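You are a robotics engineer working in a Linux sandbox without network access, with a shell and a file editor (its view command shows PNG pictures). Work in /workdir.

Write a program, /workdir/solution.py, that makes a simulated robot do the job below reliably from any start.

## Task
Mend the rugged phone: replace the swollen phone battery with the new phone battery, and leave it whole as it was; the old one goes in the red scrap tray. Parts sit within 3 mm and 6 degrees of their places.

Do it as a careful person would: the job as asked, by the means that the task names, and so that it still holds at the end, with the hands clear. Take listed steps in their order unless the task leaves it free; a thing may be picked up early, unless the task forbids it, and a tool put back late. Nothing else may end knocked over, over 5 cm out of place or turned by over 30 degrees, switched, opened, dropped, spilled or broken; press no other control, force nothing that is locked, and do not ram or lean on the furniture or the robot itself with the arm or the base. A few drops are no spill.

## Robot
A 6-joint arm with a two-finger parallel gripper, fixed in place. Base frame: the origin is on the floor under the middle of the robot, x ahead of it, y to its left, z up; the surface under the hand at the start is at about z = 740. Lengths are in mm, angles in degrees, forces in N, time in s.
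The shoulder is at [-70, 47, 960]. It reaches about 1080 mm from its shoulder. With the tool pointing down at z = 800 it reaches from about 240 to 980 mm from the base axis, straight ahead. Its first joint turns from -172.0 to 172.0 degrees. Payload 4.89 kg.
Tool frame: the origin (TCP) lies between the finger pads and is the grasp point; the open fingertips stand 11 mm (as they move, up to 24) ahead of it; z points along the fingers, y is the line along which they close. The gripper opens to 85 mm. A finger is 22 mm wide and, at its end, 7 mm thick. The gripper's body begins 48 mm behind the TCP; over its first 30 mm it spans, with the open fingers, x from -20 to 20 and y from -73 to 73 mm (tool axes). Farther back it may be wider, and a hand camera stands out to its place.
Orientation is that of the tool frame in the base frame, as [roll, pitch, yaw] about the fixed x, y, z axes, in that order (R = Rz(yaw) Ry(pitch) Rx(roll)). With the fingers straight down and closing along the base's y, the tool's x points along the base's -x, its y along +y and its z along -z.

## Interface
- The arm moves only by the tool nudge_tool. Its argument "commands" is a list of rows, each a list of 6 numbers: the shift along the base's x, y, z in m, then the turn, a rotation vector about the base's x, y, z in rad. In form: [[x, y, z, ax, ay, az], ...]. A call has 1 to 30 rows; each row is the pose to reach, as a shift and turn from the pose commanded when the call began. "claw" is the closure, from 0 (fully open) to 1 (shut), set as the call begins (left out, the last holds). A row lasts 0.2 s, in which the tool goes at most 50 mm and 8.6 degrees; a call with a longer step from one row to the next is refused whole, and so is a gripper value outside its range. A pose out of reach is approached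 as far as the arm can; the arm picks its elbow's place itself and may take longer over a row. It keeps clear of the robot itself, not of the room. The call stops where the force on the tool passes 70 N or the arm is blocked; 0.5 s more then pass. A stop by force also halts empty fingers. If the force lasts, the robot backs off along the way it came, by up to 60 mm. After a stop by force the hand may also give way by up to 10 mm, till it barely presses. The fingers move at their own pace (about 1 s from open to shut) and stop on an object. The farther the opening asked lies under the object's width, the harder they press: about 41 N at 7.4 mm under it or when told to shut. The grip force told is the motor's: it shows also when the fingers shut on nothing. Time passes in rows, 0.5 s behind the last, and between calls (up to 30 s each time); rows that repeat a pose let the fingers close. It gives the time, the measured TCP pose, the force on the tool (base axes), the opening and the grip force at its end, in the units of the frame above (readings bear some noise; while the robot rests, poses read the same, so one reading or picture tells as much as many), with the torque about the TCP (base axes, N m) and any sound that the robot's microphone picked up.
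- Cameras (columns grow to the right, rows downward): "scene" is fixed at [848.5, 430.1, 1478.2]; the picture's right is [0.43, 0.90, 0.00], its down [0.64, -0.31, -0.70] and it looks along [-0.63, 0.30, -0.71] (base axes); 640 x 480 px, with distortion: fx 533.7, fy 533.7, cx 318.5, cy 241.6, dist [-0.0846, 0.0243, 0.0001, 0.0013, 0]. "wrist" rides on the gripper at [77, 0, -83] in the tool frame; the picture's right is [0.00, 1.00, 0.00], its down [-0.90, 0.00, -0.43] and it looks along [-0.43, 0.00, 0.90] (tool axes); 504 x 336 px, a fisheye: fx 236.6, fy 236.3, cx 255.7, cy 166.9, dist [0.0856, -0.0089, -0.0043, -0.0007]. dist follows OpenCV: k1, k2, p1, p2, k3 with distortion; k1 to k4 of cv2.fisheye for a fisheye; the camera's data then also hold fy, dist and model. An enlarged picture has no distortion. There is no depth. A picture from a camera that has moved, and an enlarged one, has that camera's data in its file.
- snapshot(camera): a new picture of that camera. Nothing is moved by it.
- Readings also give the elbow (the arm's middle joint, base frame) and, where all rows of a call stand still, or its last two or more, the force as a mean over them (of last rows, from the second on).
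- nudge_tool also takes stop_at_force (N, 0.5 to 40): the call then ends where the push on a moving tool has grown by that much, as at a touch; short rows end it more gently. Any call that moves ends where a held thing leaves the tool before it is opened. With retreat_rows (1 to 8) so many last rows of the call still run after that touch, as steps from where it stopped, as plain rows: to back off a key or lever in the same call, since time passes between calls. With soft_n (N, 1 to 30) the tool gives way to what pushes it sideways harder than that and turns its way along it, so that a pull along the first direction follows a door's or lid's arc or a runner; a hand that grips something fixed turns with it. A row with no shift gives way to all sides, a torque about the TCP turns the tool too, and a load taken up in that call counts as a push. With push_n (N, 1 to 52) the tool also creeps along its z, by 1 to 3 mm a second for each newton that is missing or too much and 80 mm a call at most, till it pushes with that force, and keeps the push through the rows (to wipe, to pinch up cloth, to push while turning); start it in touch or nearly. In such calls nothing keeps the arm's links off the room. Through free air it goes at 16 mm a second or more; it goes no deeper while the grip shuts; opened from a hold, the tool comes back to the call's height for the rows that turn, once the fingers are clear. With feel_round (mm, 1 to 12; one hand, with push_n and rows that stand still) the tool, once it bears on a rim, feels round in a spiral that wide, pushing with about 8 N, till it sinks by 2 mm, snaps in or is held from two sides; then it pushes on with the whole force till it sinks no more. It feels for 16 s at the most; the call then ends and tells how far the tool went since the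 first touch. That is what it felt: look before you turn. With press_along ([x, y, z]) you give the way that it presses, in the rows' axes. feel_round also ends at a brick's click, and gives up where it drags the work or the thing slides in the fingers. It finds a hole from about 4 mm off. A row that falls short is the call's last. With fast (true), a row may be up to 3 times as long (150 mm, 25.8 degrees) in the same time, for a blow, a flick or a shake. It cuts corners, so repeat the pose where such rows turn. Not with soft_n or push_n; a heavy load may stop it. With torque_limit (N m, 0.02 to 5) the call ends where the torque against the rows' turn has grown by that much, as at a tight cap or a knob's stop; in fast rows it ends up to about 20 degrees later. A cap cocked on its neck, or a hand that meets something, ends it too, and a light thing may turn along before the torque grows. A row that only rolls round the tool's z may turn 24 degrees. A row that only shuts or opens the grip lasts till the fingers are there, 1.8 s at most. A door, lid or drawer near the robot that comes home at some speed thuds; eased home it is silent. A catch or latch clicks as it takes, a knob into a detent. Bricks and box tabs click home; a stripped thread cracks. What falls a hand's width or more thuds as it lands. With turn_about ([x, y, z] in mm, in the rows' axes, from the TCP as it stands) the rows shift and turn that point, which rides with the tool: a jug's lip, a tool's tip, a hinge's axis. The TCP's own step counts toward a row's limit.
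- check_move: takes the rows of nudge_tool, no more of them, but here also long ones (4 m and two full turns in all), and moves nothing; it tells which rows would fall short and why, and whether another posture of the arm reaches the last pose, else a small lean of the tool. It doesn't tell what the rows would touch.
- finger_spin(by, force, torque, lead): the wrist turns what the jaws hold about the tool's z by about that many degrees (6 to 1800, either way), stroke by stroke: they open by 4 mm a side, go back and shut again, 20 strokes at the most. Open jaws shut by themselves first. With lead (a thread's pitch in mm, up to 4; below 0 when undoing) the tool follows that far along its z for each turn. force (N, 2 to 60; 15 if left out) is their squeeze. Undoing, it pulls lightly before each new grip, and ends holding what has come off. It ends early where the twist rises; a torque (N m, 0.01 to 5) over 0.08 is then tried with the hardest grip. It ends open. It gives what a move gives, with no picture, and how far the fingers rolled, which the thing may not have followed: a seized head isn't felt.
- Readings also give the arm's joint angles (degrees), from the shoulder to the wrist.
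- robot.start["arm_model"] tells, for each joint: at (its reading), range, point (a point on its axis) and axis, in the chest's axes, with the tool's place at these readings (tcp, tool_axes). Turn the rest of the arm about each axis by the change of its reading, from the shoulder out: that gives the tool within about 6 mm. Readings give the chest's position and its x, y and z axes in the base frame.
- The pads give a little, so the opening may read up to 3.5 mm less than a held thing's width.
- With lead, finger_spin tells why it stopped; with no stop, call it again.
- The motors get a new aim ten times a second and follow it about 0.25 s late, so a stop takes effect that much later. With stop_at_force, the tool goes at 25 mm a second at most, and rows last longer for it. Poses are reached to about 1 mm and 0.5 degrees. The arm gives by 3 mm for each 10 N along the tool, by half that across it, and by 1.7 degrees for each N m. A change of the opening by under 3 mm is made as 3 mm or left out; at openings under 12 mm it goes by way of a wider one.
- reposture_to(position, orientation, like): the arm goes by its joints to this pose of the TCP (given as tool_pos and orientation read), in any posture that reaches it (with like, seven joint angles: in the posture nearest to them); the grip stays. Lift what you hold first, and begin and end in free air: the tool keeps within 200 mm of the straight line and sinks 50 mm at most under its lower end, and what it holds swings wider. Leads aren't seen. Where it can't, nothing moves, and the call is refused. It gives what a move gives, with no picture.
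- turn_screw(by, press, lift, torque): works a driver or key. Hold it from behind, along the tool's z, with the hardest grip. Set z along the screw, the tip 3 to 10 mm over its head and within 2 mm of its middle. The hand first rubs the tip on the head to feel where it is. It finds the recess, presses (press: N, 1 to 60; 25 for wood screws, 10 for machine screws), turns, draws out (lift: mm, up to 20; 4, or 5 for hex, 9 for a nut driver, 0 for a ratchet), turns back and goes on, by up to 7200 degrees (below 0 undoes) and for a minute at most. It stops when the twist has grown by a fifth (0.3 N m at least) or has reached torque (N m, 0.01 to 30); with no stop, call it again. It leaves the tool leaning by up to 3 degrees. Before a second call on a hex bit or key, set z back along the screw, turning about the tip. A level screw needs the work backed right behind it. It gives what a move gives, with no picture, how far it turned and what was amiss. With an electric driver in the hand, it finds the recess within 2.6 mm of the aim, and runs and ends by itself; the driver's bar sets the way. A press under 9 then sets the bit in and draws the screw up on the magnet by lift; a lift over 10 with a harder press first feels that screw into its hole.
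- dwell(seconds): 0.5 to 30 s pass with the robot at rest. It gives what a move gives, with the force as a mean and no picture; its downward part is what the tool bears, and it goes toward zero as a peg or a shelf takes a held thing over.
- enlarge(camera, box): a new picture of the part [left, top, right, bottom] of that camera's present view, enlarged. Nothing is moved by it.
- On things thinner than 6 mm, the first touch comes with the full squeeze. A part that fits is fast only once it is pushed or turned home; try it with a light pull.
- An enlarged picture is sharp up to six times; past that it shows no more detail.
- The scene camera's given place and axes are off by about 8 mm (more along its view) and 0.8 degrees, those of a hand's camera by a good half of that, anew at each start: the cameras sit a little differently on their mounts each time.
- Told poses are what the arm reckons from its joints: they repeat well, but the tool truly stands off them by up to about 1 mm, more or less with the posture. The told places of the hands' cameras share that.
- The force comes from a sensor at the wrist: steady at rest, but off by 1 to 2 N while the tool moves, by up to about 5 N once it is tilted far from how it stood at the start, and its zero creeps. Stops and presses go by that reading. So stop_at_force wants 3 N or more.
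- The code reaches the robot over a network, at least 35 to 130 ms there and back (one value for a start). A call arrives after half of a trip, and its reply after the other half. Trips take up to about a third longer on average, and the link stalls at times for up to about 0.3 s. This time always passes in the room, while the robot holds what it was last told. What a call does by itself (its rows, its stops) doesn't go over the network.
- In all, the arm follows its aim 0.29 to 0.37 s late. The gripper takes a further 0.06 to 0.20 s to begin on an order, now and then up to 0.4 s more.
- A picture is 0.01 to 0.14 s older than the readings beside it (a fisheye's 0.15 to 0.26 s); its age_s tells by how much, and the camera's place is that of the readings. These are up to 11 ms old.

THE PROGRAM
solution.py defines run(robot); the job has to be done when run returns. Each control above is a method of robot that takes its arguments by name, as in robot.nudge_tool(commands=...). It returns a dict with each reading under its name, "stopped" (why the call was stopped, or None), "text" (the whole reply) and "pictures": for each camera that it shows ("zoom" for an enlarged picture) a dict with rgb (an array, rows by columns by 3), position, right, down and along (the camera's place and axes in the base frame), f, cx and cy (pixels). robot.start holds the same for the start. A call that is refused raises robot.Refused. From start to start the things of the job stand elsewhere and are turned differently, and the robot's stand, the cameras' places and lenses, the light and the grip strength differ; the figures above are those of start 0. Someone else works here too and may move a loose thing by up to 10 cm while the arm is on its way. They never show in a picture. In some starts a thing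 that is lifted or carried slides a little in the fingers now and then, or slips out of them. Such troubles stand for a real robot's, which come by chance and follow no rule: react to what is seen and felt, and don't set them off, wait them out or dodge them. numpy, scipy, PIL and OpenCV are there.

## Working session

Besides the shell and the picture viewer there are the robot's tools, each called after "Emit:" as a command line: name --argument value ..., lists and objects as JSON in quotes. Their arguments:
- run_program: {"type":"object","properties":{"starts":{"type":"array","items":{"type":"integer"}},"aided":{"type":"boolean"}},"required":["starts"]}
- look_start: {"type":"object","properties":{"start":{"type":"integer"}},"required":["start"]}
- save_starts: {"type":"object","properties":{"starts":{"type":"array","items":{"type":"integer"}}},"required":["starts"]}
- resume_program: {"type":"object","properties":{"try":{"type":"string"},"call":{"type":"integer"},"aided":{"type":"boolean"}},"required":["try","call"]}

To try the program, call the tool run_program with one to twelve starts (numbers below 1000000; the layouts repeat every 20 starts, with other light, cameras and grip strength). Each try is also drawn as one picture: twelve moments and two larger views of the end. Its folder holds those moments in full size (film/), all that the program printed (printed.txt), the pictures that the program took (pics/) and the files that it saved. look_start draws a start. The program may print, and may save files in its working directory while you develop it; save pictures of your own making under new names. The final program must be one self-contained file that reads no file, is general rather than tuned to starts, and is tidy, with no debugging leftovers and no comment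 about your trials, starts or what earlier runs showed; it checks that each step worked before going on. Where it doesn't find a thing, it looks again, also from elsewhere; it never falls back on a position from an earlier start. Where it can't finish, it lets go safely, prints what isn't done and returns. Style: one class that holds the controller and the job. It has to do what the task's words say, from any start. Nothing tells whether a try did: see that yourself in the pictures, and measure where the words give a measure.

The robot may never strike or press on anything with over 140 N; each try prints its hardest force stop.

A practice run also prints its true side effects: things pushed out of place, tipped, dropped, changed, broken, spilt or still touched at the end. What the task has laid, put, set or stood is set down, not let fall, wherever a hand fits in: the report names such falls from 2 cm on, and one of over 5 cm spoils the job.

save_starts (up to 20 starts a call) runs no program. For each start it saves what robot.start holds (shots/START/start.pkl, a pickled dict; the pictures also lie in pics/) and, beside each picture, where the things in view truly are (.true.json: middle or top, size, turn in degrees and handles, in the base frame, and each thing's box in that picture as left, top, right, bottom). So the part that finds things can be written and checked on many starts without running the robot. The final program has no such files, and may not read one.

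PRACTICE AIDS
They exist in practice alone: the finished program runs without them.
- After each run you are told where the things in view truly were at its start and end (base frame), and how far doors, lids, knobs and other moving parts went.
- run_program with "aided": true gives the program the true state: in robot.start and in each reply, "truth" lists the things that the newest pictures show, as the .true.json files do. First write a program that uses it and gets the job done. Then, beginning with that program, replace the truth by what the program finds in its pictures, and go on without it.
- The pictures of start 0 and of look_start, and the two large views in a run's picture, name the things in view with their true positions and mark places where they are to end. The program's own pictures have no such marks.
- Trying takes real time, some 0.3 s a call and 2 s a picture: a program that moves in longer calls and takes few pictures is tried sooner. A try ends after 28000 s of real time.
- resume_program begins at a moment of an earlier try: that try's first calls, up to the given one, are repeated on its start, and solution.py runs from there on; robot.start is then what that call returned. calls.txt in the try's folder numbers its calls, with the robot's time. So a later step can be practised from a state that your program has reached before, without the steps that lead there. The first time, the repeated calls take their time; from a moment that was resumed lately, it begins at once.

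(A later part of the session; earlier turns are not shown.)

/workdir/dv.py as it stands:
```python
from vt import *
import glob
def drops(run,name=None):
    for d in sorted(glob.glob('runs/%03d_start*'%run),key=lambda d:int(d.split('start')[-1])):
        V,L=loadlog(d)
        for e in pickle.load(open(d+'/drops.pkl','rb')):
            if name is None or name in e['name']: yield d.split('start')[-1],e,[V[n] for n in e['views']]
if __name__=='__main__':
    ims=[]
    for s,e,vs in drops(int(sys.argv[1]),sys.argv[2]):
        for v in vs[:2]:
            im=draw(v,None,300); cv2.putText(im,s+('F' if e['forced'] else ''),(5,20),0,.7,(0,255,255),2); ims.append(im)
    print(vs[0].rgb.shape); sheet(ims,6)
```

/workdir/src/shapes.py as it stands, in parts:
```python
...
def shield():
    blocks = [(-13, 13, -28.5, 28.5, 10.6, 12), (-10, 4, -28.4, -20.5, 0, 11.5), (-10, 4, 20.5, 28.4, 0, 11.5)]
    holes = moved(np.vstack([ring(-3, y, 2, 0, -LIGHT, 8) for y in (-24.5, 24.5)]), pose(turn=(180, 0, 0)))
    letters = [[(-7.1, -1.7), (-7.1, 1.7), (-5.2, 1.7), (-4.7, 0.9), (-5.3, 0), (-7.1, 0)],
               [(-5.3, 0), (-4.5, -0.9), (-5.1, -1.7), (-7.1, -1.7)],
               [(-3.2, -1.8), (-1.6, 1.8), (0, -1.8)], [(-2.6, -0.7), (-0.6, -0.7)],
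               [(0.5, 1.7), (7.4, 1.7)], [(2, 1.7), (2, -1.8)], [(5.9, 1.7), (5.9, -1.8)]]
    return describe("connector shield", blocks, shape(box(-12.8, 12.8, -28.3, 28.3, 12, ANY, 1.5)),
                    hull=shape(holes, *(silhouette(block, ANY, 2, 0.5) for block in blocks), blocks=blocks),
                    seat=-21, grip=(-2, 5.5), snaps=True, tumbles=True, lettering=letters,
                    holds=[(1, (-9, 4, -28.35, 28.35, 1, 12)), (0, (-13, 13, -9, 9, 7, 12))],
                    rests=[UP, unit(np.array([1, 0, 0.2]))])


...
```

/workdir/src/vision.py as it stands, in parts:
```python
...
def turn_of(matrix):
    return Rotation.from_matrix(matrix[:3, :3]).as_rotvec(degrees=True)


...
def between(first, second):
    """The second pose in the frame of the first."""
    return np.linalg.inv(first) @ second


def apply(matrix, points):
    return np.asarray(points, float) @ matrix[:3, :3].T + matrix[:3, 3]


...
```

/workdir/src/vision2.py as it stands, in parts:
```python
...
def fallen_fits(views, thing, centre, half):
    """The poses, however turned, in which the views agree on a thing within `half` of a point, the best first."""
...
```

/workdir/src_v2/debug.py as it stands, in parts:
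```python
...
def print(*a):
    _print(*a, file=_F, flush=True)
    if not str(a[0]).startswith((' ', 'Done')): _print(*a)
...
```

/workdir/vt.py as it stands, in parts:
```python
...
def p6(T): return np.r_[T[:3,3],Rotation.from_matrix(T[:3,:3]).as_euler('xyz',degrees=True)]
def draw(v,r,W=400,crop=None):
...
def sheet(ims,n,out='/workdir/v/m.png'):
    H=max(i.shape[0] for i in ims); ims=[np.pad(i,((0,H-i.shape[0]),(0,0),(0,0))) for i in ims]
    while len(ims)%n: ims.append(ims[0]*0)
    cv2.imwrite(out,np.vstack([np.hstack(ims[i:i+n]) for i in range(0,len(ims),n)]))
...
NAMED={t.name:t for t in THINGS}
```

View /workdir/v/m.png

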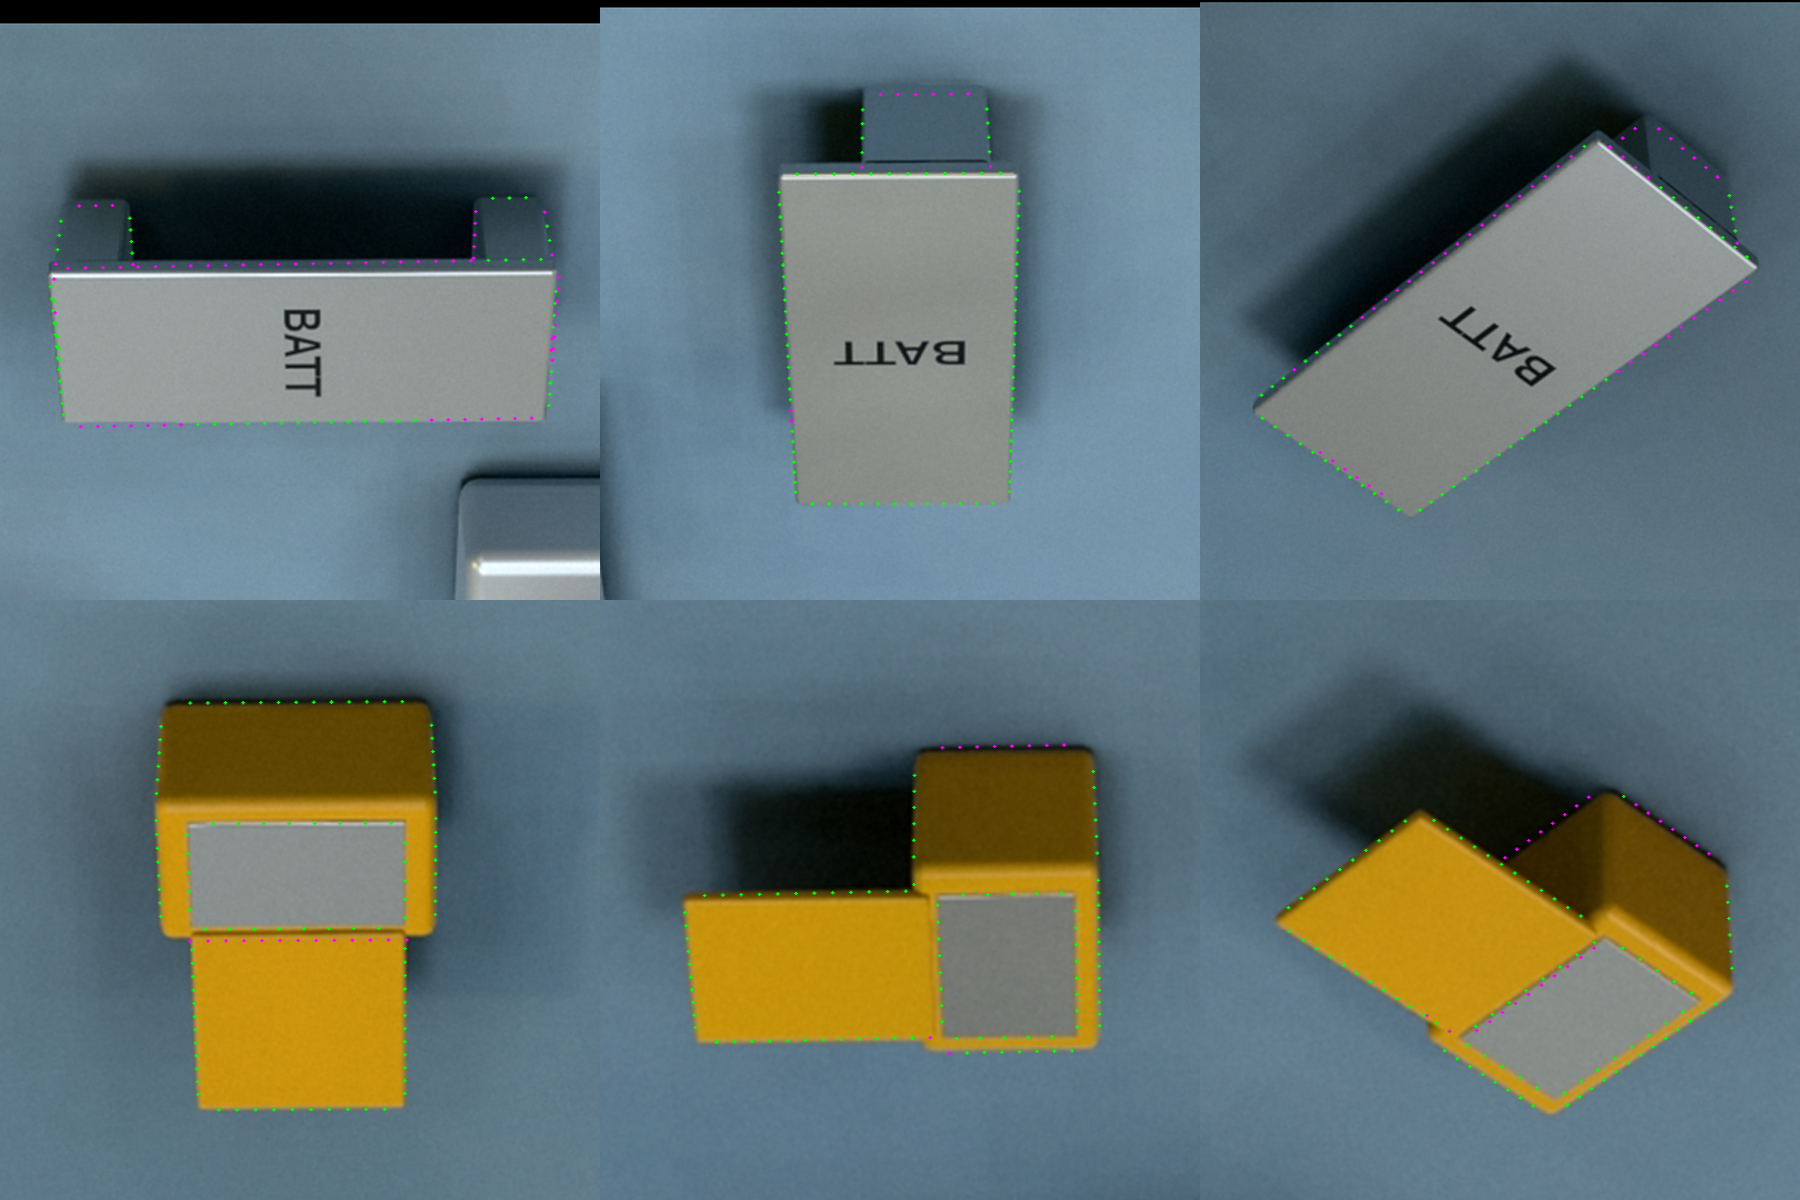

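```bash
cd /workdir; python3 - <<'E'
p='src/shapes.py'; s=open(p).read()
s=s.replace("blocks = [(-13, 13, -28.5, 28.5, 10.6, 12), (-10, 4, -28.4, -20.5, 0, 11.5), (-10, 4, 20.5, 28.4, 0, 11.5)]","blocks = [(-12.9, 12.9, -28.4, 28.4, 11, 12), (-10, 4, -28.3, -20.5, 0, 11.8), (-10, 4, 20.5, 28.3, 0, 11.8)]")
open(p,'w').write(s)
E
cat > t9.py <<'E'
from dv import *
from multiprocessing import Pool
def one(a):
    s,e,vs=a; th=NAMED[e['name']]; t=time.time()
    F=fallen_fits(vs,th,np.r_[e['drop'][:2,3],e['table']+15],65); t=time.time()-t
    if not F: return s+' none',[draw(v,None,300) for v in vs[:2]]
    r=F[0]; o=next((f for f in F if np.linalg.norm(turn_of(between(r.place,f.place)))>15 or np.linalg.norm(between(r.place,f.place)[:3,3])>6),None)
    txt='%3s %.1fs score %.2f n %d low %.1f %s | next %s'%(s,t,r.score,r.count,apply(r.place,th.corners)[:,2].min()-e['table'],p6(between(e['phone'],r.place)),'%.2f n %d %s'%(o.score,o.count,p6(between(r.place,o.place)).round()) if o else '')
    ims=[draw(v,r,300,(apply(r.place,th.middle),th.extent+10)) for v in vs[:2]]
    for im in ims: cv2.putText(im,s,(5,20),0,.7,(0,255,255),2)
    return txt,ims
with Pool(2) as p: R=p.map(one,list(drops(int(sys.argv[1]),sys.argv[2])))
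for t,_ in R: print(t)
sheet([i for _,ims in R for i in ims],6)
E
export OMP_NUM_THREADS=1; python3 t9.py 15 'battery conn'; cp v/m.png v/m1.png; python3 t9.py 15 shield; cp v/m.png v/m2.png
```

```text
  0 24.3s score 0.93 n 357 low -0.8 [ 164.37  -68.04  -22.72   -0.26    0.18 -158.85] | next 0.69 n 256 [ -2.   0.  10. 179. -29.   0.]
  1 21.2s score 0.39 n 248 low 26.3 [167.84 -59.61  27.91 153.63  47.04  55.82] | next 0.34 n 258 [ 0. -4.  0.  0.  0. 19.]
  3 22.9s score 0.92 n 266 low -1.2 [ 194.6  -102.2   -12.89 -179.61   -2.54 -104.2 ] | next 0.49 n 262 [-0.  4.  2. 53. -1.  0.]
  4 23.0s score 0.97 n 342 low -1.4 [ 41.59 -67.12 -23.1    0.74  -1.39 -27.32] | next 0.52 n 280 [ -2.  -0.   8. 180. -30.   0.]
  5 23.8s score 0.73 n 260 low -0.7 [ 32.16 -79.04 -13.67  90.13  -0.43 125.64] | next 0.43 n 332 [ 2. -1.  1. -8.  7. 41.]
  6 23.4s score 0.83 n 251 low 0.0 [ 47.82 -63.1  -15.95 144.53 -89.82  41.86] | next 0.50 n 194 [  16.   -0.   -0.   -1.   -2. -180.]
  7 29.3s score 0.84 n 335 low 21.6 [ 19.61 -34.57   1.73 -13.36  -0.11   3.92] | next 0.50 n 275 [  -2.    0.    6. -164.  -34.   -8.]
  8 28.1s score 0.88 n 253 low -0.4 [ 133.62  -87.16  -12.09 -179.79   -2.52 -125.42] | next 0.31 n 332 [  35.   27.    8. -174.   60.  -28.]
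  9 31.4s score 0.89 n 294 low -0.5 [ 111.8   -73.9   -12.27 -179.98   -2.27 -159.38] | next 0.41 n 255 [-3.  0.  2. -5. 46. -6.]
 10 22.6s score 0.90 n 272 low -0.5 [  32.09  -74.63  -12.11 -179.03   -2.54 -149.24] | next 0.42 n 252 [ -0.  -4.   1. -46.  -1.  -1.]
 11 27.0s score 0.62 n 302 low 0.4 [  -2.98  -70.17  -12.3    91.75   -0.08 -161.42] | next 0.52 n 299 [ -59.   -7.  -51. -166.   71.   -5.]
  0 17.9s score 0.87 n 292 low -0.3 [-70.02 -38.31  -6.87  30.65  -6.32  14.21] | next 0.84 n 285 [   0.    0.    0.   -0.    0. -180.]
  1 18.5s score 0.64 n 481 low -13.4 [-86.02 -38.86  -6.48 107.1  -52.49 -13.71] | next 0.64 n 431 [  8.  31. -16.  35. -88. -80.]
  3 18.2s score 0.89 n 390 low -0.3 [-21.9  -72.69  -9.89 179.31  -0.16  75.21] | next 0.77 n 288 [   0.    0.   23.  180.   -0. -180.]
  4 19.2s score 0.64 n 431 low -7.5 [-47.93 -39.65  -6.67 113.38 -69.66 -22.02] | next 0.62 n 441 [   9.   -9.    0.    0.   -0. -122.]
  5 13.6s score 0.84 n 300 low -0.6 [-70.56 -37.74  -7.9   30.61  -1.88  -1.86] | next 0.82 n 287 [  -0.   -0.   -0.    0.   -1. -180.]
  6 14.5s score 0.90 n 322 low -0.3 [-57.75 -47.04  -8.09  28.89  20.88 -15.07] | next 0.91 n 304 [ -0.  -0.   0.   0.   0. 180.]
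  7 18.2s score 0.68 n 366 low 0.7 [-185.36  -98.22   -9.06  179.71    0.5  -125.87] | next 0.60 n 442 [-106.  -26.   -7.  -77.  -39.  -44.]
  8 13.9s score 0.80 n 384 low 0.8 [-87.76 -79.37  -3.06 167.21  -0.71 177.55] | next 0.74 n 294 [   0.    0.   23. -180.   -1. -180.]
  9 14.9s score 0.88 n 293 low 12.2 [-64.45 -75.09  -7.8   -3.92   1.48  -6.25] | next 0.86 n 287 [   0.    0.    0.   -0.    0. -180.]
 10 15.8s score 0.59 n 486 low -26.5 [  18.13  -50.3   -19.32   82.47  -36.13 -175.53] | next 0.59 n 480 [  5.   0.   0.  -0.   0. -82.]
 11 16.3s score 0.63 n 443 low -15.6 [ -86.35  -39.12   -5.87 -104.32   39.57  170.6 ] | next 0.61 n 440 [   0.   -0.    0.   -0.    0. -169.]
 13 18.8s score 0.93 n 301 low -0.9 [-40.07 -40.72  -9.47  27.09  10.74 -20.15] | next 0.91 n 287 [  0.  -0.   0.  -0.   0. 180.]
```

View /workdir/v/m2.png

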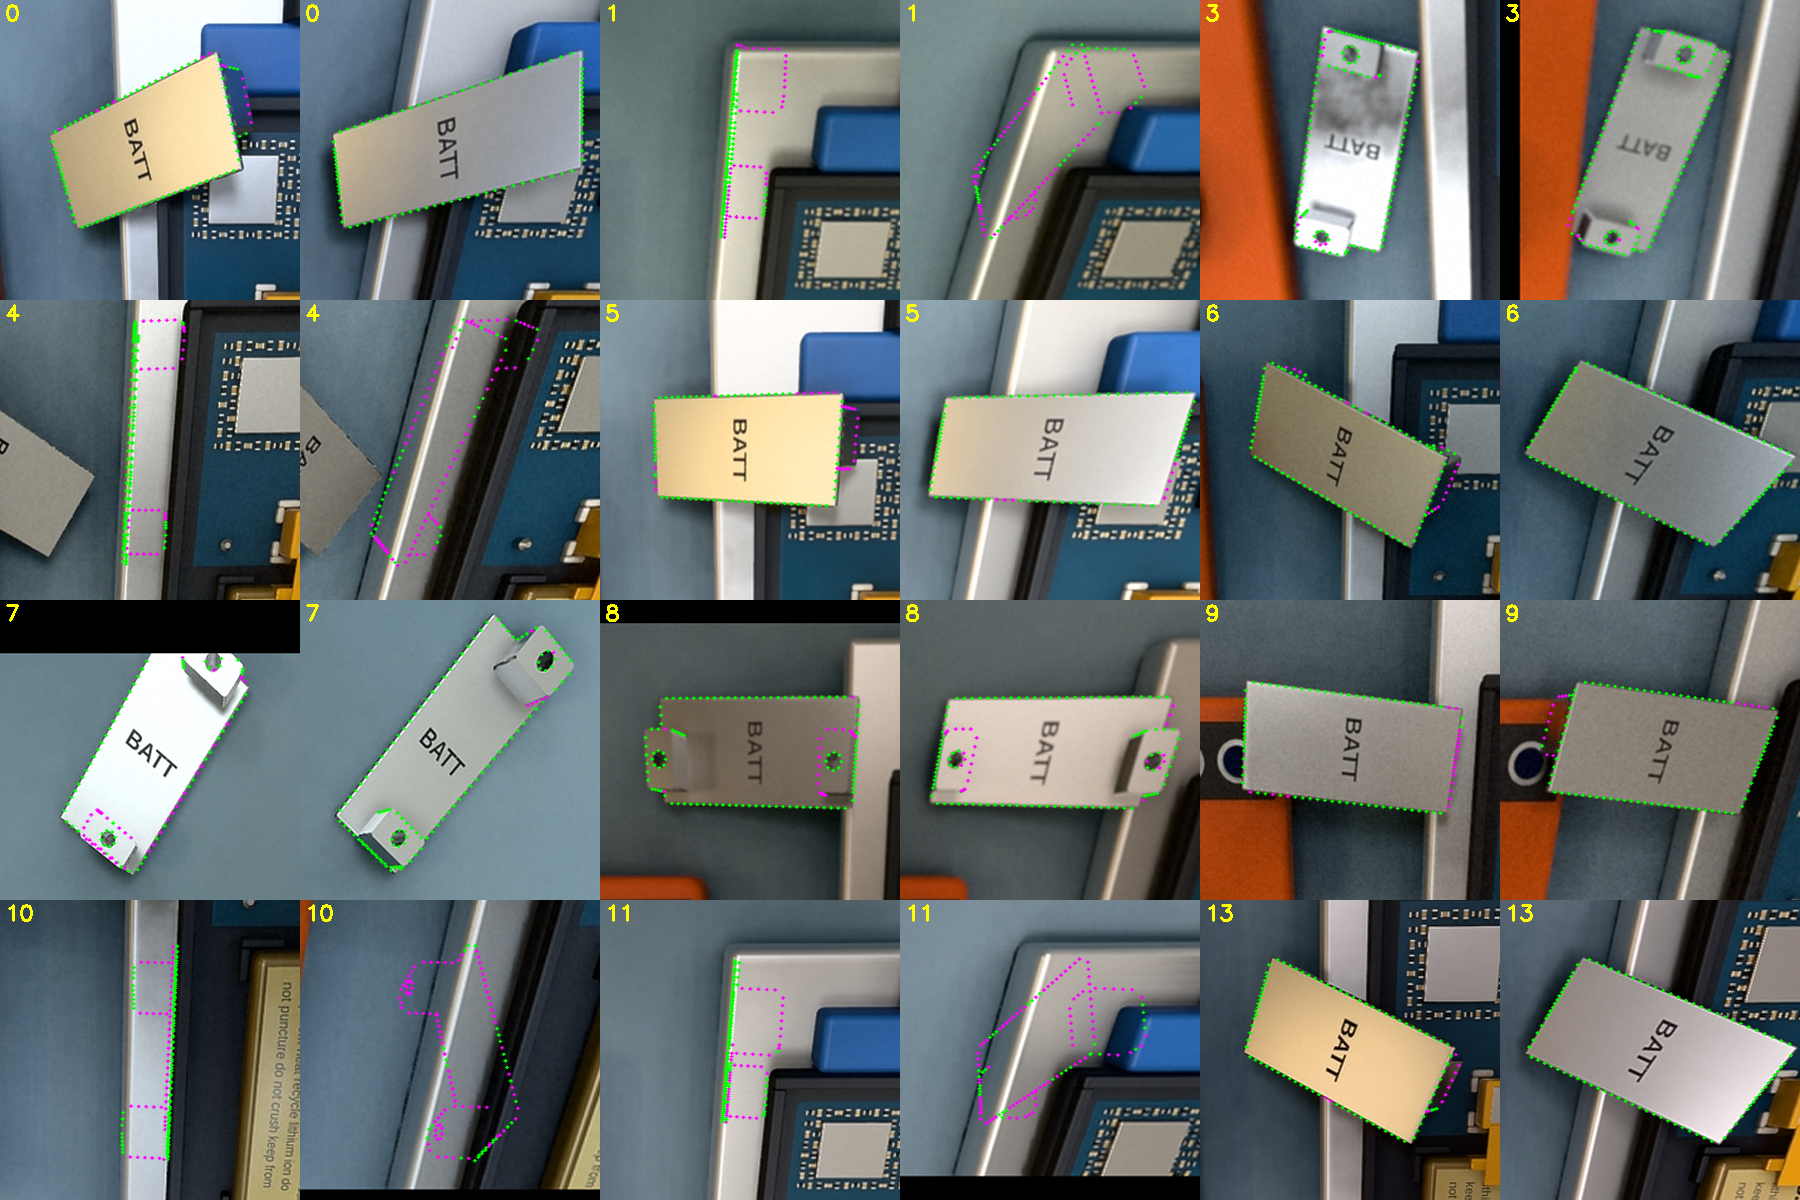

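```bash
cd /workdir; ls; wc -l src/*.py src_v2/*.py solution.py; cat build.py
```

```text
ba.py
build.py
dev.py
dl12.npy
dv.py
e1.py
e2.py
e3.py
e4.py
e5.py
e6.py
lib.py
mont.py
pics
rep.py
runs
rv.py
shots
show.py
solution.py
src
src_v1
src_v2
start0
t1.py
t2.py
t3.py
t4.py
t5.py
t6.py
t7.py
t8.py
t9.py
tune.py
v
vt.py
    59 src/debug.py
    24 src/drops.py
   475 src/job.py
    96 src/shapes.py
   290 src/vision.py
    92 src/vision2.py
    59 src_v2/debug.py
    24 src_v2/drops.py
   475 src_v2/job.py
    71 src_v2/shapes.py
   237 src_v2/vision.py
    59 src_v2/vision2.py
   841 solution.py
  2802 total
import sys
R=lambda n: open('/workdir/src/%s.py'%n).read()
s=R('vision').replace('#SHAPES\n',R('shapes'))+R('vision2')+R('job')
if len(sys.argv)>1:
    s+=R('debug')
    if len(sys.argv)>2: s=s.replace('def run(robot):\n    j =',R(sys.argv[2])+'\ndef run(robot):\n    j =').replace('#HOOK','hook(j)')
open('/workdir/solution.py','w').write(s)
```

```bash
cd /workdir; cat src/vision.py
```

```text
import functools
from types import SimpleNamespace

import cv2
import numpy as np
from scipy.spatial.transform import Rotation

# ---------------------------------------------------------------------------------------------
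# Poses are 4 x 4 matrices; lengths are in mm and angles in degrees.
# ---------------------------------------------------------------------------------------------


def pose(position=(0, 0, 0), turn=(0, 0, 0)):
    """The pose with this position and rotation vector."""
    matrix = np.eye(4)
    matrix[:3, :3] = Rotation.from_rotvec(turn, degrees=True).as_matrix()
    matrix[:3, 3] = position
    return matrix


def level(x=0.0, y=0.0, z=0.0, yaw=0.0):
    return pose((x, y, z), (0, 0, yaw))


def turn_of(matrix):
    return Rotation.from_matrix(matrix[:3, :3]).as_rotvec(degrees=True)


def yaw_of(matrix):
    return np.degrees(np.arctan2(matrix[1, 0], matrix[0, 0]))


def tilt_of(matrix):
    return np.degrees(np.arccos(np.clip(matrix[2, 2], -1, 1)))


def between(first, second):
    """The second pose in the frame of the first."""
    return np.linalg.inv(first) @ second


def apply(matrix, points):
    return np.asarray(points, float) @ matrix[:3, :3].T + matrix[:3, 3]


def wrap(angle):
    return (angle + 180) % 360 - 180


def unit(vectors):
    return vectors / np.maximum(np.linalg.norm(vectors, axis=-1, keepdims=True), 1e-9)


def swing(start, end):
    """The smallest turn that takes one direction into another."""
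    axis = np.cross(start, end)
    return pose(turn=unit(axis) * np.degrees(np.arctan2(np.linalg.norm(axis), np.dot(start, end))))


def grid(*axes):
    return np.stack(np.meshgrid(*axes), axis=-1).reshape(-1, len(axes)).astype(float)


# ---------------------------------------------------------------------------------------------
# Shapes. A block is (x0, x1, y0, y1, z0, z1). A table of edges has one row for each edge point:
# its place, the normal of its face, the outward direction in that face, the colour in which the
# inside exceeds the outside (zero for any contrast), and a radius if it shows only as a silhouette.
# ---------------------------------------------------------------------------------------------

UP = np.array([0.0, 0.0, 1.0])
WARM = np.array([0.707, 0.0, -0.707])
GREEN = np.array([-0.707, 0.707, 0.0])
LIGHT = np.full(3, 0.577)
ANY = np.zeros(3)


def line(start, end, z, colour, gap, radius=0.0):
    """A straight edge whose inside is on the left."""
    start, end = np.array(start, float), np.array(end, float)
    count = max(2, round(np.linalg.norm(end - start) / gap))
    dx, dy = unit(end - start)
    return np.array([[*(start + (end - start) * (i + 0.5) / count), z, *UP, dy, -dx, 0, *colour, radius]
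                     for i in range(count)])


def box(x0, x1, y0, y1, z, colour, gap, radius=0.0, corner=0.5, sides="SENW"):
    ends = {"S": ((x0 + corner, y0), (x1 - corner, y0)), "E": ((x1, y0 + corner), (x1, y1 - corner)),
            "N": ((x1 - corner, y1), (x0 + corner, y1)), "W": ((x0, y1 - corner), (x0, y0 + corner))}
    return np.vstack([line(*ends[side], z, colour, gap, radius) for side in sides])


def ring(x, y, r, z, colour, count, radius=0.0):
    angles = np.linspace(0, 2 * np.pi, count, endpoint=False)
    return np.array([[x + r * c, y + r * s, z, *UP, c, s, 0, *colour, radius]
                     for c, s in zip(np.cos(angles), np.sin(angles))])


def moved(edges, frame):
    turn = frame[:3, :3].T
    return np.column_stack([apply(frame, edges[:, :3]), edges[:, 3:6] @ turn, edges[:, 6:9] @ turn, edges[:, 9:]])


def silhouette(block, colour, gap, radius):
    """The edges of all faces of a rounded block."""
    low, high = np.array(block[::2], float), np.array(block[1::2], float)
    tables = []
    for turn in ((0, 0, 0), (180, 0, 0), (90, 0, 0), (-90, 0, 0), (0, 90, 0), (0, -90, 0)):
        frame = pose((low + high) / 2, turn)
        a, b, c = np.abs(((high - low) / 2 - radius) @ frame[:3, :3])
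        tables.append(moved(box(-a, a, -b, b, c, colour, gap, radius, sides="SN" * int(a > 1) + "EW" * int(b > 1)), frame))
    return np.vstack(tables)


def shape(*tables, blocks=()):
    """Edges, and the blocks that may hide them."""
    return SimpleNamespace(edges=np.vstack(tables), blocks=blocks)


def showing(model, eye):
    """The edge points of a shape that show from `eye`, their directions as seen from there, and their colours."""
    points, faces, normals, colours, radius = np.split(model.edges, [3, 6, 9, 12], axis=1)
    along, to_eye, rounded = np.cross(faces, normals), unit(eye - points), radius[:, 0] > 0
    outward = unit(np.cross(along, to_eye))
    points = points + radius * outward
    facing = (faces * to_eye).sum(1)
    keep = np.where(rounded, (facing > 0) & ((faces * outward).sum(1) > -0.05), facing > 0.25)
    start = points + 0.5 * np.where(rounded[:, None], outward, faces)
    for block in model.blocks:
        ends = (np.reshape(block, (3, 2)) + [0.1, -0.1] - start[..., None]) / (to_eye[..., None] + 1e-9)
        keep &= np.maximum(ends.min(2).max(1), 0) > ends.max(2).min(1)
    return points[keep], along[keep], outward[keep], colours[keep]


#SHAPES

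# ---------------------------------------------------------------------------------------------
# Vision. A view is an undistorted picture with the pose of its camera.
# ---------------------------------------------------------------------------------------------


def camera_pose(picture):
    matrix = pose(picture["position"])
    matrix[:3, :3] = Rotation.from_matrix(np.column_stack([picture[k] for k in ("right", "down", "along")])).as_matrix()
    return matrix


def project(view, points):
    local = (points - view.camera[:3, 3]) @ view.camera[:3, :3]
    return view.f * local[..., :2] / np.maximum(local[..., 2:], 1.0) + view.centre


def in_sight(view, points):
    """Which points lie inside the picture and aren't behind a finger."""
    pixels = project(view, points)
    seen = np.all((pixels > 2) & (pixels < np.array(view.rgb.shape[1::-1]) - 3), axis=-1)
    if view.tool is not None:
        to_tool, tip = np.linalg.inv(view.tool), fingertip(view.opening)
        eye = apply(to_tool, view.camera[:3, 3])
        ray = apply(to_tool, points) - eye
        for face in (12.0, -12.0):
            share = (face - eye[0]) / np.minimum(ray[..., 0], -1e-6)
            y, z = np.abs(eye[1] + share * ray[..., 1]), eye[2] + share * ray[..., 2]
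            finger = (y > view.opening / 2 + 0.8) & (y < view.opening / 2 + 12 + 1.3 * (tip - z))
            seen &= ~((share < 1) & (z < tip + 1) & (finger | (z < -45)))
    return seen


def sample(view, points, blur):
    """The colours at a 2-D array of points, smoothed over `blur` pixels."""
    pixels = project(view, points).astype(np.float32)
    image = cv2.GaussianBlur(view.rgb, (0, 0), max(blur, 0.4))
    return cv2.remap(image, pixels[..., 0], pixels[..., 1], cv2.INTER_LINEAR, borderMode=cv2.BORDER_REPLICATE)


def pixel_size(view, point):
    return float((point - view.camera[:3, 3]) @ view.camera[:3, 2]) / view.f


def plan(view, frame, half, cell):
    """The picture as seen from straight above the frame's xy plane, and where it is valid."""
    x, y = np.meshgrid(np.arange(-half[0], half[0] + cell / 2, cell), np.arange(-half[1], half[1] + cell / 2, cell))
    points = apply(frame, np.dstack([x, y, np.zeros_like(x)]))
    return sample(view, points, 0.5 * cell / max(pixel_size(view, frame[:3, 3]), 0.01)), in_sight(view, points)


def edge_hits(view, model, place, reach):
    """Looks across each visible edge of a shape for the strongest fitting step in colour."""
    edges = showing(model, apply(np.linalg.inv(place), view.camera[:3, 3]))
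    keep = in_sight(view, apply(place, edges[0]))
    if keep.sum() < 8:
        return None
    points, along, outward, colours = (column[keep] for column in edges)
    size = pixel_size(view, apply(place, points.mean(0)))
    step = max(reach / 10, 0.5 * size)
    count = max(4, round(reach / step))
    across = np.arange(-count - 3, count + 4) * step
    strip = points[:, None] + across[None, :, None] * outward[:, None]
    strip = np.concatenate([strip + shift * max(step, 1.5 * size) * along[:, None] for shift in (-1, 0, 1)])
    profile = sample(view, apply(place, strip), 0.8 * step / size).reshape(3, len(points), -1, 3).mean(0)
    drop = profile[:, :-4] - profile[:, 4:]
    strength = np.where(colours.any(1)[:, None], np.einsum("nsc,nc->ns", drop, colours), np.linalg.norm(drop, axis=2))
    offsets = across[3:-3]
    left, middle, right = strength[:, :-2], strength[:, 1:-1], strength[:, 2:]
    peaks = middle * (middle >= left) * (middle >= right)
    best = (np.sqrt(np.maximum(peaks, 0)) * (1 - 0.4 * (offsets / offsets[-1]) ** 2)).argmax(1)
    left, middle, right, peaks = (a[np.arange(len(points)), best] for a in (left, middle, right, peaks))
    offset = offsets[best] + step * np.clip(0.5 * (left - right) / np.minimum(left - 2 * middle + right, -1e-6), -1, 1)
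    tangent = project(view, apply(place, points + along)) - project(view, apply(place, points))
    return SimpleNamespace(view=view, points=points, normal=unit(tangent)[:, ::-1] * [1, -1], size=size,
                           pixels=project(view, apply(place, points + offset[:, None] * outward)),
                           weight=np.clip((peaks - 5) / 12, 0, 1), unseen=len(keep) - len(points))


def misses(sightings, place):
    """How far, in mm, a shape's edges lie from the steps that were found."""
    return np.concatenate([((project(s.view, apply(place, s.points)) - s.pixels) * s.normal).sum(1) * s.size
                           for s in sightings])


def robust_fit(errors, weight, start, spread, scale):
    """Gauss-Newton with Cauchy weights; `spread` tells how far each parameter may be from zero."""
    values, pull = np.array(start, float), np.diag(np.asarray(spread, float) ** -2)
    for _ in range(4):
        error = errors(values)
        slope = np.column_stack([(errors(values + 0.01 * axis) - error) / 0.01 for axis in np.eye(len(values))])
        trust = weight / (1 + (error / scale) ** 2) ** 2 / (3 * scale) ** 2
        values -= np.linalg.solve(slope.T @ (slope * trust[:, None]) + pull, slope.T @ (trust * error) + pull @ values)
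    return values


def fit(views, model, guess, spread, reach=3.0):
    """Fits a shape near `guess`. The score is the share of its visible edge points that the pictures confirm."""
    values = np.zeros(6)
    finest = max(0.45, 2.5 * pixel_size(views[0], guess[:3, 3]))
    for span in np.geomspace(max(reach, finest), finest, 5):
        sightings = [edge_hits(view, model, guess @ pose(values[:3], values[3:]), span) for view in views]
        sightings = [sighting for sighting in sightings if sighting]
        if not sightings:
            return SimpleNamespace(place=guess, score=0.0, count=0, sightings=[])
        weight = np.concatenate([sighting.weight for sighting in sightings])
        values = robust_fit(lambda v: misses(sightings, guess @ pose(v[:3], v[3:])), weight, values, spread, 0.45 * span)
    place = guess @ pose(values[:3], values[3:])
    count = max(len(weight), (len(weight) + sum(sighting.unseen for sighting in sightings)) / 2)
    return SimpleNamespace(place=place, score=weight @ (np.abs(misses(sightings, place)) < 0.5 * finest) / count,
                           count=count, sightings=sightings)


def candidates(view, model, frame, half, cell, stances, count):
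    """Where a shape's edges show best within `half` of a frame. Each stance is tried at all turns about the
    frame's z; its `count` best poses are returned, those that explain the most edge first."""
    outlines = []
    for stance in stances:
        points, along, _, colours = showing(model, apply(np.linalg.inv(stance), 1e3 * UP))
        points, along = apply(stance, points)[:, :2], along @ stance[:3, :3].T
        keep = np.flatnonzero(np.hypot(along[:, 0], along[:, 1]) > 0.3)
        thin = max(1, len(keep) // 50)
        keep = keep[::thin]
        outlines.append((points[keep], np.degrees(np.arctan2(-along[keep, 0], along[keep, 1])), colours[keep], thin))
    extent = max(np.linalg.norm(outline[0], axis=1).max() for outline in outlines)
    margin, width = int(extent / cell) + 2, 2 * int(half / cell) + 1
    image, valid = plan(view, frame, [(width // 2 + margin) * cell] * 2, cell)
    image = cv2.GaussianBlur(image, (0, 0), 0.9)
    valid = cv2.erode(valid.astype(np.float32), np.ones((3, 3)))
    gx, gy = (cv2.Sobel(image, cv2.CV_32F, *order) / 4 for order in ((1, 0), (0, 1)))

    @functools.cache
    def answer(colour, sector):
        c, s = np.float32(np.cos(sector * np.pi / 8)), np.float32(np.sin(sector * np.pi / 8))
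        across, along = -(c * gx + s * gy), c * gy - s * gx
        across, along = (g @ np.float32(colour) if any(colour) else np.linalg.norm(g, axis=2) for g in (across, along))
        contrast = np.maximum(across - 1.5 * np.abs(along), 0)
        return cv2.dilate(valid * contrast / (contrast + 8), np.ones((2, 2)))

    found = []
    for stance, (points, headings, colours, thin) in zip(stances, outlines):
        best, best_yaw = np.zeros((width, width), np.float32), np.zeros((width, width))
        for yaw in np.arange(0, 360, min(10, np.degrees(2 * cell / extent))):
            shifts = np.round(points @ level(yaw=yaw)[:2, :2].T / cell).astype(int) + margin
            total = np.zeros_like(best)
            for (dx, dy), heading, colour in zip(shifts, headings, colours):
                total += answer(tuple(colour), round((heading + yaw) / 22.5) % 16)[dy:dy + width, dx:dx + width]
            best_yaw[total > best] = yaw
            best = np.maximum(best, total)
        for _ in range(count):
            row, column = np.unravel_index(best.argmax(), best.shape)
            if best[row, column] > 0.15 * len(points):
                shift = level((column - width // 2) * cell, (row - width // 2) * cell, 0, best_yaw[row, column])
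                found.append((thin * (best[row, column] - 0.35 * len(points)), frame @ shift @ stance))
            cv2.circle(best, (int(column), int(row)), int(0.4 * extent / cell) + 1, 0, -1)
    return [place for _, place in sorted(found, key=lambda item: -item[0])]
```

```bash
cd /workdir; cat src/shapes.py src/vision2.py
```

```text
# How far a fit may stray from its guess: x, y, z and the turns about them.
LYING = (5, 5, 0.15, 0.1, 0.1, 5)
ROUGHLY = (15, 15, 10, 1, 1, 8)
ANYHOW = (10, 10, 10, 15, 15, 15)
HELD = (3, 2, 0.2, 0.2, 0.3, 4)
SLID = (0.3, 0.5, 0.7, 0.2, 1, 2)
SURE = 0.6

TABLE_GUESS = 740.0
PHONE_FLOOR = 22.0      # of the phone's inside, over the table
TRAY_FLOOR = 4.0
CARRY_HEIGHT = 41.0     # of a carried part's underside, over the table
FINGERS_DOWN = pose(turn=(0, 180, 0))


class Setback(Exception):
    """A step didn't work."""


def describe(name, blocks, marks=None, **traits):
    """A thing made of blocks, with its origin on its underside. `marks` is what shows from above when it
    lies flat and `hull` what shows from any side; `seat` is its x in the phone; `grip` the x at which it is
    taken and the fingertips' height; `holds` are the axes along which it can be pinched, each with the
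    block that the pads should cover; `rests` are the directions that may point up when it is put down."""
    corners = np.vstack([grid(block[:2], block[2:4], block[4:]) for block in blocks])
    low, high = corners.min(0), corners.max(0)
    traits = {"snaps": False, "tumbles": False, "lettering": None, "tint": None, "rests": [UP], **traits}
    return SimpleNamespace(name=name, blocks=blocks, marks=marks, corners=corners, low=low, high=high, height=high[2],
                           middle=(low + high) / 2, extent=np.hypot(*(high - low)[:2]) / 2, **traits)


def walls(x, y, thickness, top):
    return [(-x, x, y - thickness, y, 0, top), (-x, x, -y, thickness - y, 0, top),
            (x - thickness, x, -y, y, 0, top), (-x, thickness - x, -y, y, 0, top)]


def cover():
    blocks = [(-78, 78, -36, 36, 0, 16), (-17.4, 17.4, -17.4, 17.4, 16, 27)]
    marks = shape(box(-74.6, 74.6, -32.6, 32.6, 12.55, WARM, 5, radius=3.4, corner=4),
                  box(-72, -52.1, -2.9, 32.9, 16, -WARM, 2.5), ring(0, 0, 15.95, 25.6, -WARM, 36, radius=1.4))
    return describe("back cover", blocks, marks, hull=marks, seat=0, grip=(0, 17), snaps=True,
                    holds=[(1, (-5, 5, -17.4, 17.4, 18, 26)), (0, (-17.4, 17.4, -5, 5, 18, 26))])


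def shield():
    blocks = [(-12.9, 12.9, -28.4, 28.4, 11, 12), (-10, 4, -28.3, -20.5, 0, 11.8), (-10, 4, 20.5, 28.3, 0, 11.8)]
    holes = moved(np.vstack([ring(-3, y, 2, 0, -LIGHT, 8) for y in (-24.5, 24.5)]), pose(turn=(180, 0, 0)))
    letters = [[(-7.1, -1.7), (-7.1, 1.7), (-5.2, 1.7), (-4.7, 0.9), (-5.3, 0), (-7.1, 0)],
               [(-5.3, 0), (-4.5, -0.9), (-5.1, -1.7), (-7.1, -1.7)],
               [(-3.2, -1.8), (-1.6, 1.8), (0, -1.8)], [(-2.6, -0.7), (-0.6, -0.7)],
               [(0.5, 1.7), (7.4, 1.7)], [(2, 1.7), (2, -1.8)], [(5.9, 1.7), (5.9, -1.8)]]
    return describe("connector shield", blocks, shape(box(-12.8, 12.8, -28.3, 28.3, 12, ANY, 1.5)),
                    hull=shape(holes, *(silhouette(block, ANY, 2, 0.5) for block in blocks), blocks=blocks),
                    seat=-21, grip=(-2, 5.5), snaps=True, tumbles=True, lettering=letters,
                    holds=[(1, (-9, 4, -28.35, 28.35, 1, 12)), (0, (-13, 13, -9, 9, 7, 12))],
                    rests=[UP, unit(np.array([1, 0, 0.2]))])


def plug():
    blocks = [(-6, 6, -9, 9, 0, 10), (4, 21, -7, 7, 9.5, 10)]
    patch = box(-4.5, 4.5, -7, 7, 10, -WARM, 0.8)
    return describe("battery connector", blocks, shape(patch, box(6.5, 21, -7, 7, 10, WARM, 0.8, sides="SEN")),
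                    hull=shape(patch[::2], silhouette(blocks[0], WARM, 1.2, 0.8), silhouette(blocks[1], WARM, 1.2, 0.25),
                               blocks=blocks),
                    seat=-27.1, grip=(-0.5, 4.7), snaps=True, tumbles=True, tint=(grid((-3, 0, 3, 9, 13, 17), [0], [8]), 3 * WARM / 8),
                    holds=[(1, (-5, 5, -9, 9, 1, 9)), (2, (-5, 5, -8, 8, 0, 10))], rests=[UP, np.array([1.0, 0, 0])])


def battery(name, stripe, label_height):
    block = (-36, 36, -23, 23, 0, 9)
    marks = shape(box(-33, 33, 8, 20, label_height, stripe, 2.5), box(-33, 33, -20, 8.5, label_height, LIGHT, 1.8, sides="E"),
                  box(-36, -33.1, -10.9, 10.9, 9.1, WARM, 0.7, sides="SEN"))
    return describe(name, [block], marks, hull=shape(marks.edges, silhouette(block, ANY, 3, 3)), seat=23.2, grip=(0, 1.3),
                    tint=(grid(range(-28, 29, 4), [14], [8]), stripe),
                    holds=[(1, (-8, 8, -23, 23, 2, 5)), (0, (-36, 36, -8, 8, 2, 5))])


COVER, SHIELD, PLUG = cover(), shield(), plug()
OLD_BATTERY, NEW_BATTERY = battery("swollen battery", -GREEN, 7.1), battery("new battery", GREEN, 9.1)
TRAY = describe("scrap tray", [(-70, 70, -52, 52, 0, TRAY_FLOOR)] + walls(70, 52, 4, 22),
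                shape(box(-68.5, 68.5, -50.5, 50.5, 20.5, -GREEN, 4, radius=1.5, corner=12)))
JIG = describe("phone in its jig", [(-116, 116, -52, 52, 0, 12), (-112, 112, -28, 28, 0, 23), (-78, 78, -36, 36, 0, 23)] +
               walls(78, 36, 3, 26.5))
THINGS = [COVER, SHIELD, PLUG, OLD_BATTERY, NEW_BATTERY, TRAY, JIG]


def gap_to(thing, place, points):
    """How far points are from a thing's outline as seen from above; negative inside it."""
    local = apply(np.linalg.inv(place), points)
    return np.maximum(thing.low - local, local - thing.high)[..., :2].max(-1)


def fingertip(opening):
    """How far the fingertips stand ahead of the TCP."""
    return float(np.interp(opening, [20, 28, 36.3, 46.5, 60.9, 70.5, 85.2], [24, 23.6, 23, 21.7, 18.7, 16.1, 11]))



def lettering_match(view, thing, place):
    """How well the lettering on a thing's top agrees with the picture."""
    cell, half = 0.15, (10.5, 4.5)
    grey = plan(view, place @ level(z=thing.height), half, cell)[0].mean(2)
    ink = np.zeros_like(grey)
    cv2.polylines(ink, [np.int32(np.round((np.array(s) + half) / cell)) for s in thing.lettering], False, -1.0, 4)
    grey, ink = (cv2.GaussianBlur(a, (0, 0), 1.5) - cv2.GaussianBlur(a, (0, 0), 7) for a in (grey, ink))
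    return float(cv2.matchTemplate(grey, ink[6:-6, 6:-6], cv2.TM_CCOEFF_NORMED).max())


def tint_match(view, thing, place):
    """How well the colour that marks a thing out shows where it should."""
    if thing.tint is None:
        return 1.0
    points, colour = thing.tint
    return float(np.clip(np.median(sample(view, apply(place, points[None]), 1)[0] @ colour) / 12, 0, 1))


def identify(view, thing, guess, spread, reach=3.0):
    """Fits a thing near `guess`; lettering tells it from look-alikes and shows which way round it lies."""
    found = fit([view], thing.marks, guess, spread, reach)
    found.score *= tint_match(view, thing, found.place)
    if thing.lettering and found.score > 0:
        ways = [found.place, found.place @ level(yaw=180)]
        matches = [lettering_match(view, thing, way) for way in ways]
        found.place = ways[int(np.argmax(matches))]
        found.score *= min(1.0, max(matches) / 0.5)
    return found


def level_fits(view, thing, frame, half):
    """The likely poses of a thing that lies about level within `half` of a frame, the best first."""
    cell, top = float(np.clip(thing.extent / 28, 0.8, 3)), np.median(thing.marks.edges[:, 2])
    places = candidates(view, thing.marks, frame @ level(z=top), half, cell, [level(z=-top)], 5)
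    fits = [fit([view], thing.marks, place, ROUGHLY, 2.5 * cell) for place in places]
    return sorted((found for found in fits if found.score > 0.4), key=lambda found: -found.score)


def fallen_fits(views, thing, centre, half):
    """The poses, however turned, in which the views agree on a thing within `half` of a point, the best first."""
    def evidence(found):
        return found.count * (found.score - 0.5)

    index = np.arange(150) + 0.5
    heights, angles = 1 - index / 75, index * np.pi * (3 - np.sqrt(5))
    sides = np.column_stack([*(np.sqrt(1 - heights ** 2) * [np.cos(angles), np.sin(angles)]), heights])
    stances = [swing(side, UP) @ pose(-thing.middle) for side in sides if thing.tumbles or side[2] > 0.7]
    cell = float(np.clip(thing.extent / 24, 0.8, 3))
    fits = []
    for view in views[:2]:
        eye = view.camera[:3, 3]
        frame = pose(centre) @ swing(UP, eye - centre)
        rough = []
        for place in candidates(view, thing.hull, frame, half, cell, stances, 2)[:24]:
            middle = apply(place, thing.middle)
            place = pose(middle) @ swing(eye - centre, eye - middle) @ pose(-middle) @ place
            rough.append(fit([view], thing.hull, place, ANYHOW, 2.5 * cell))
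        for guess in sorted(rough, key=evidence)[-10:]:
            found = fit(views, thing.hull, fit(views, thing.hull, guess.place, ANYHOW, 7).place, ANYHOW, 2)
            found.score *= tint_match(view, thing, found.place)
            fits.append(found)
    return sorted(fits, key=evidence, reverse=True)


def adjust(sightings, guess, height_spread):
    """The correction of the camera's mounting and the level pose of a shape that explain all its sightings."""
    def errors(values):
        for sighting in sightings:
            sighting.view.camera = sighting.view.told @ pose(values[:3], values[3:6])
        return misses(sightings, guess @ level(*values[6:]))

    values = np.zeros(10)
    for scale in (20, 5, 1, 0.4):
        values = robust_fit(errors, np.concatenate([sighting.weight for sighting in sightings]), values,
                            (10, 10, 10, 1, 1, 1, 30, 30, height_spread, 5), scale)
    if np.median(np.abs(errors(values))) > 0.4:
        raise Setback("the views of the phone don't agree")
    return pose(values[:3], values[3:6]), guess @ level(*values[6:])


def bare_table(view, frame, half, cell):
    """Which cells around the frame show nothing but the table top."""
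    image, valid = plan(view, frame, half, cell)
    image = np.log(cv2.GaussianBlur(image, (0, 0), 0.8) + 10)
    light = image.mean(2)
    tint = image - light[..., None]
    off_colour = np.linalg.norm(tint - np.median(tint[valid], axis=0), axis=2) > 0.11
    off_light = np.abs(light - np.median(light[valid])) > 0.55
    uneven = cv2.morphologyEx(light, cv2.MORPH_GRADIENT, np.ones((3, 3))) > 0.1
    return valid & ~(off_colour | off_light | uneven)
```

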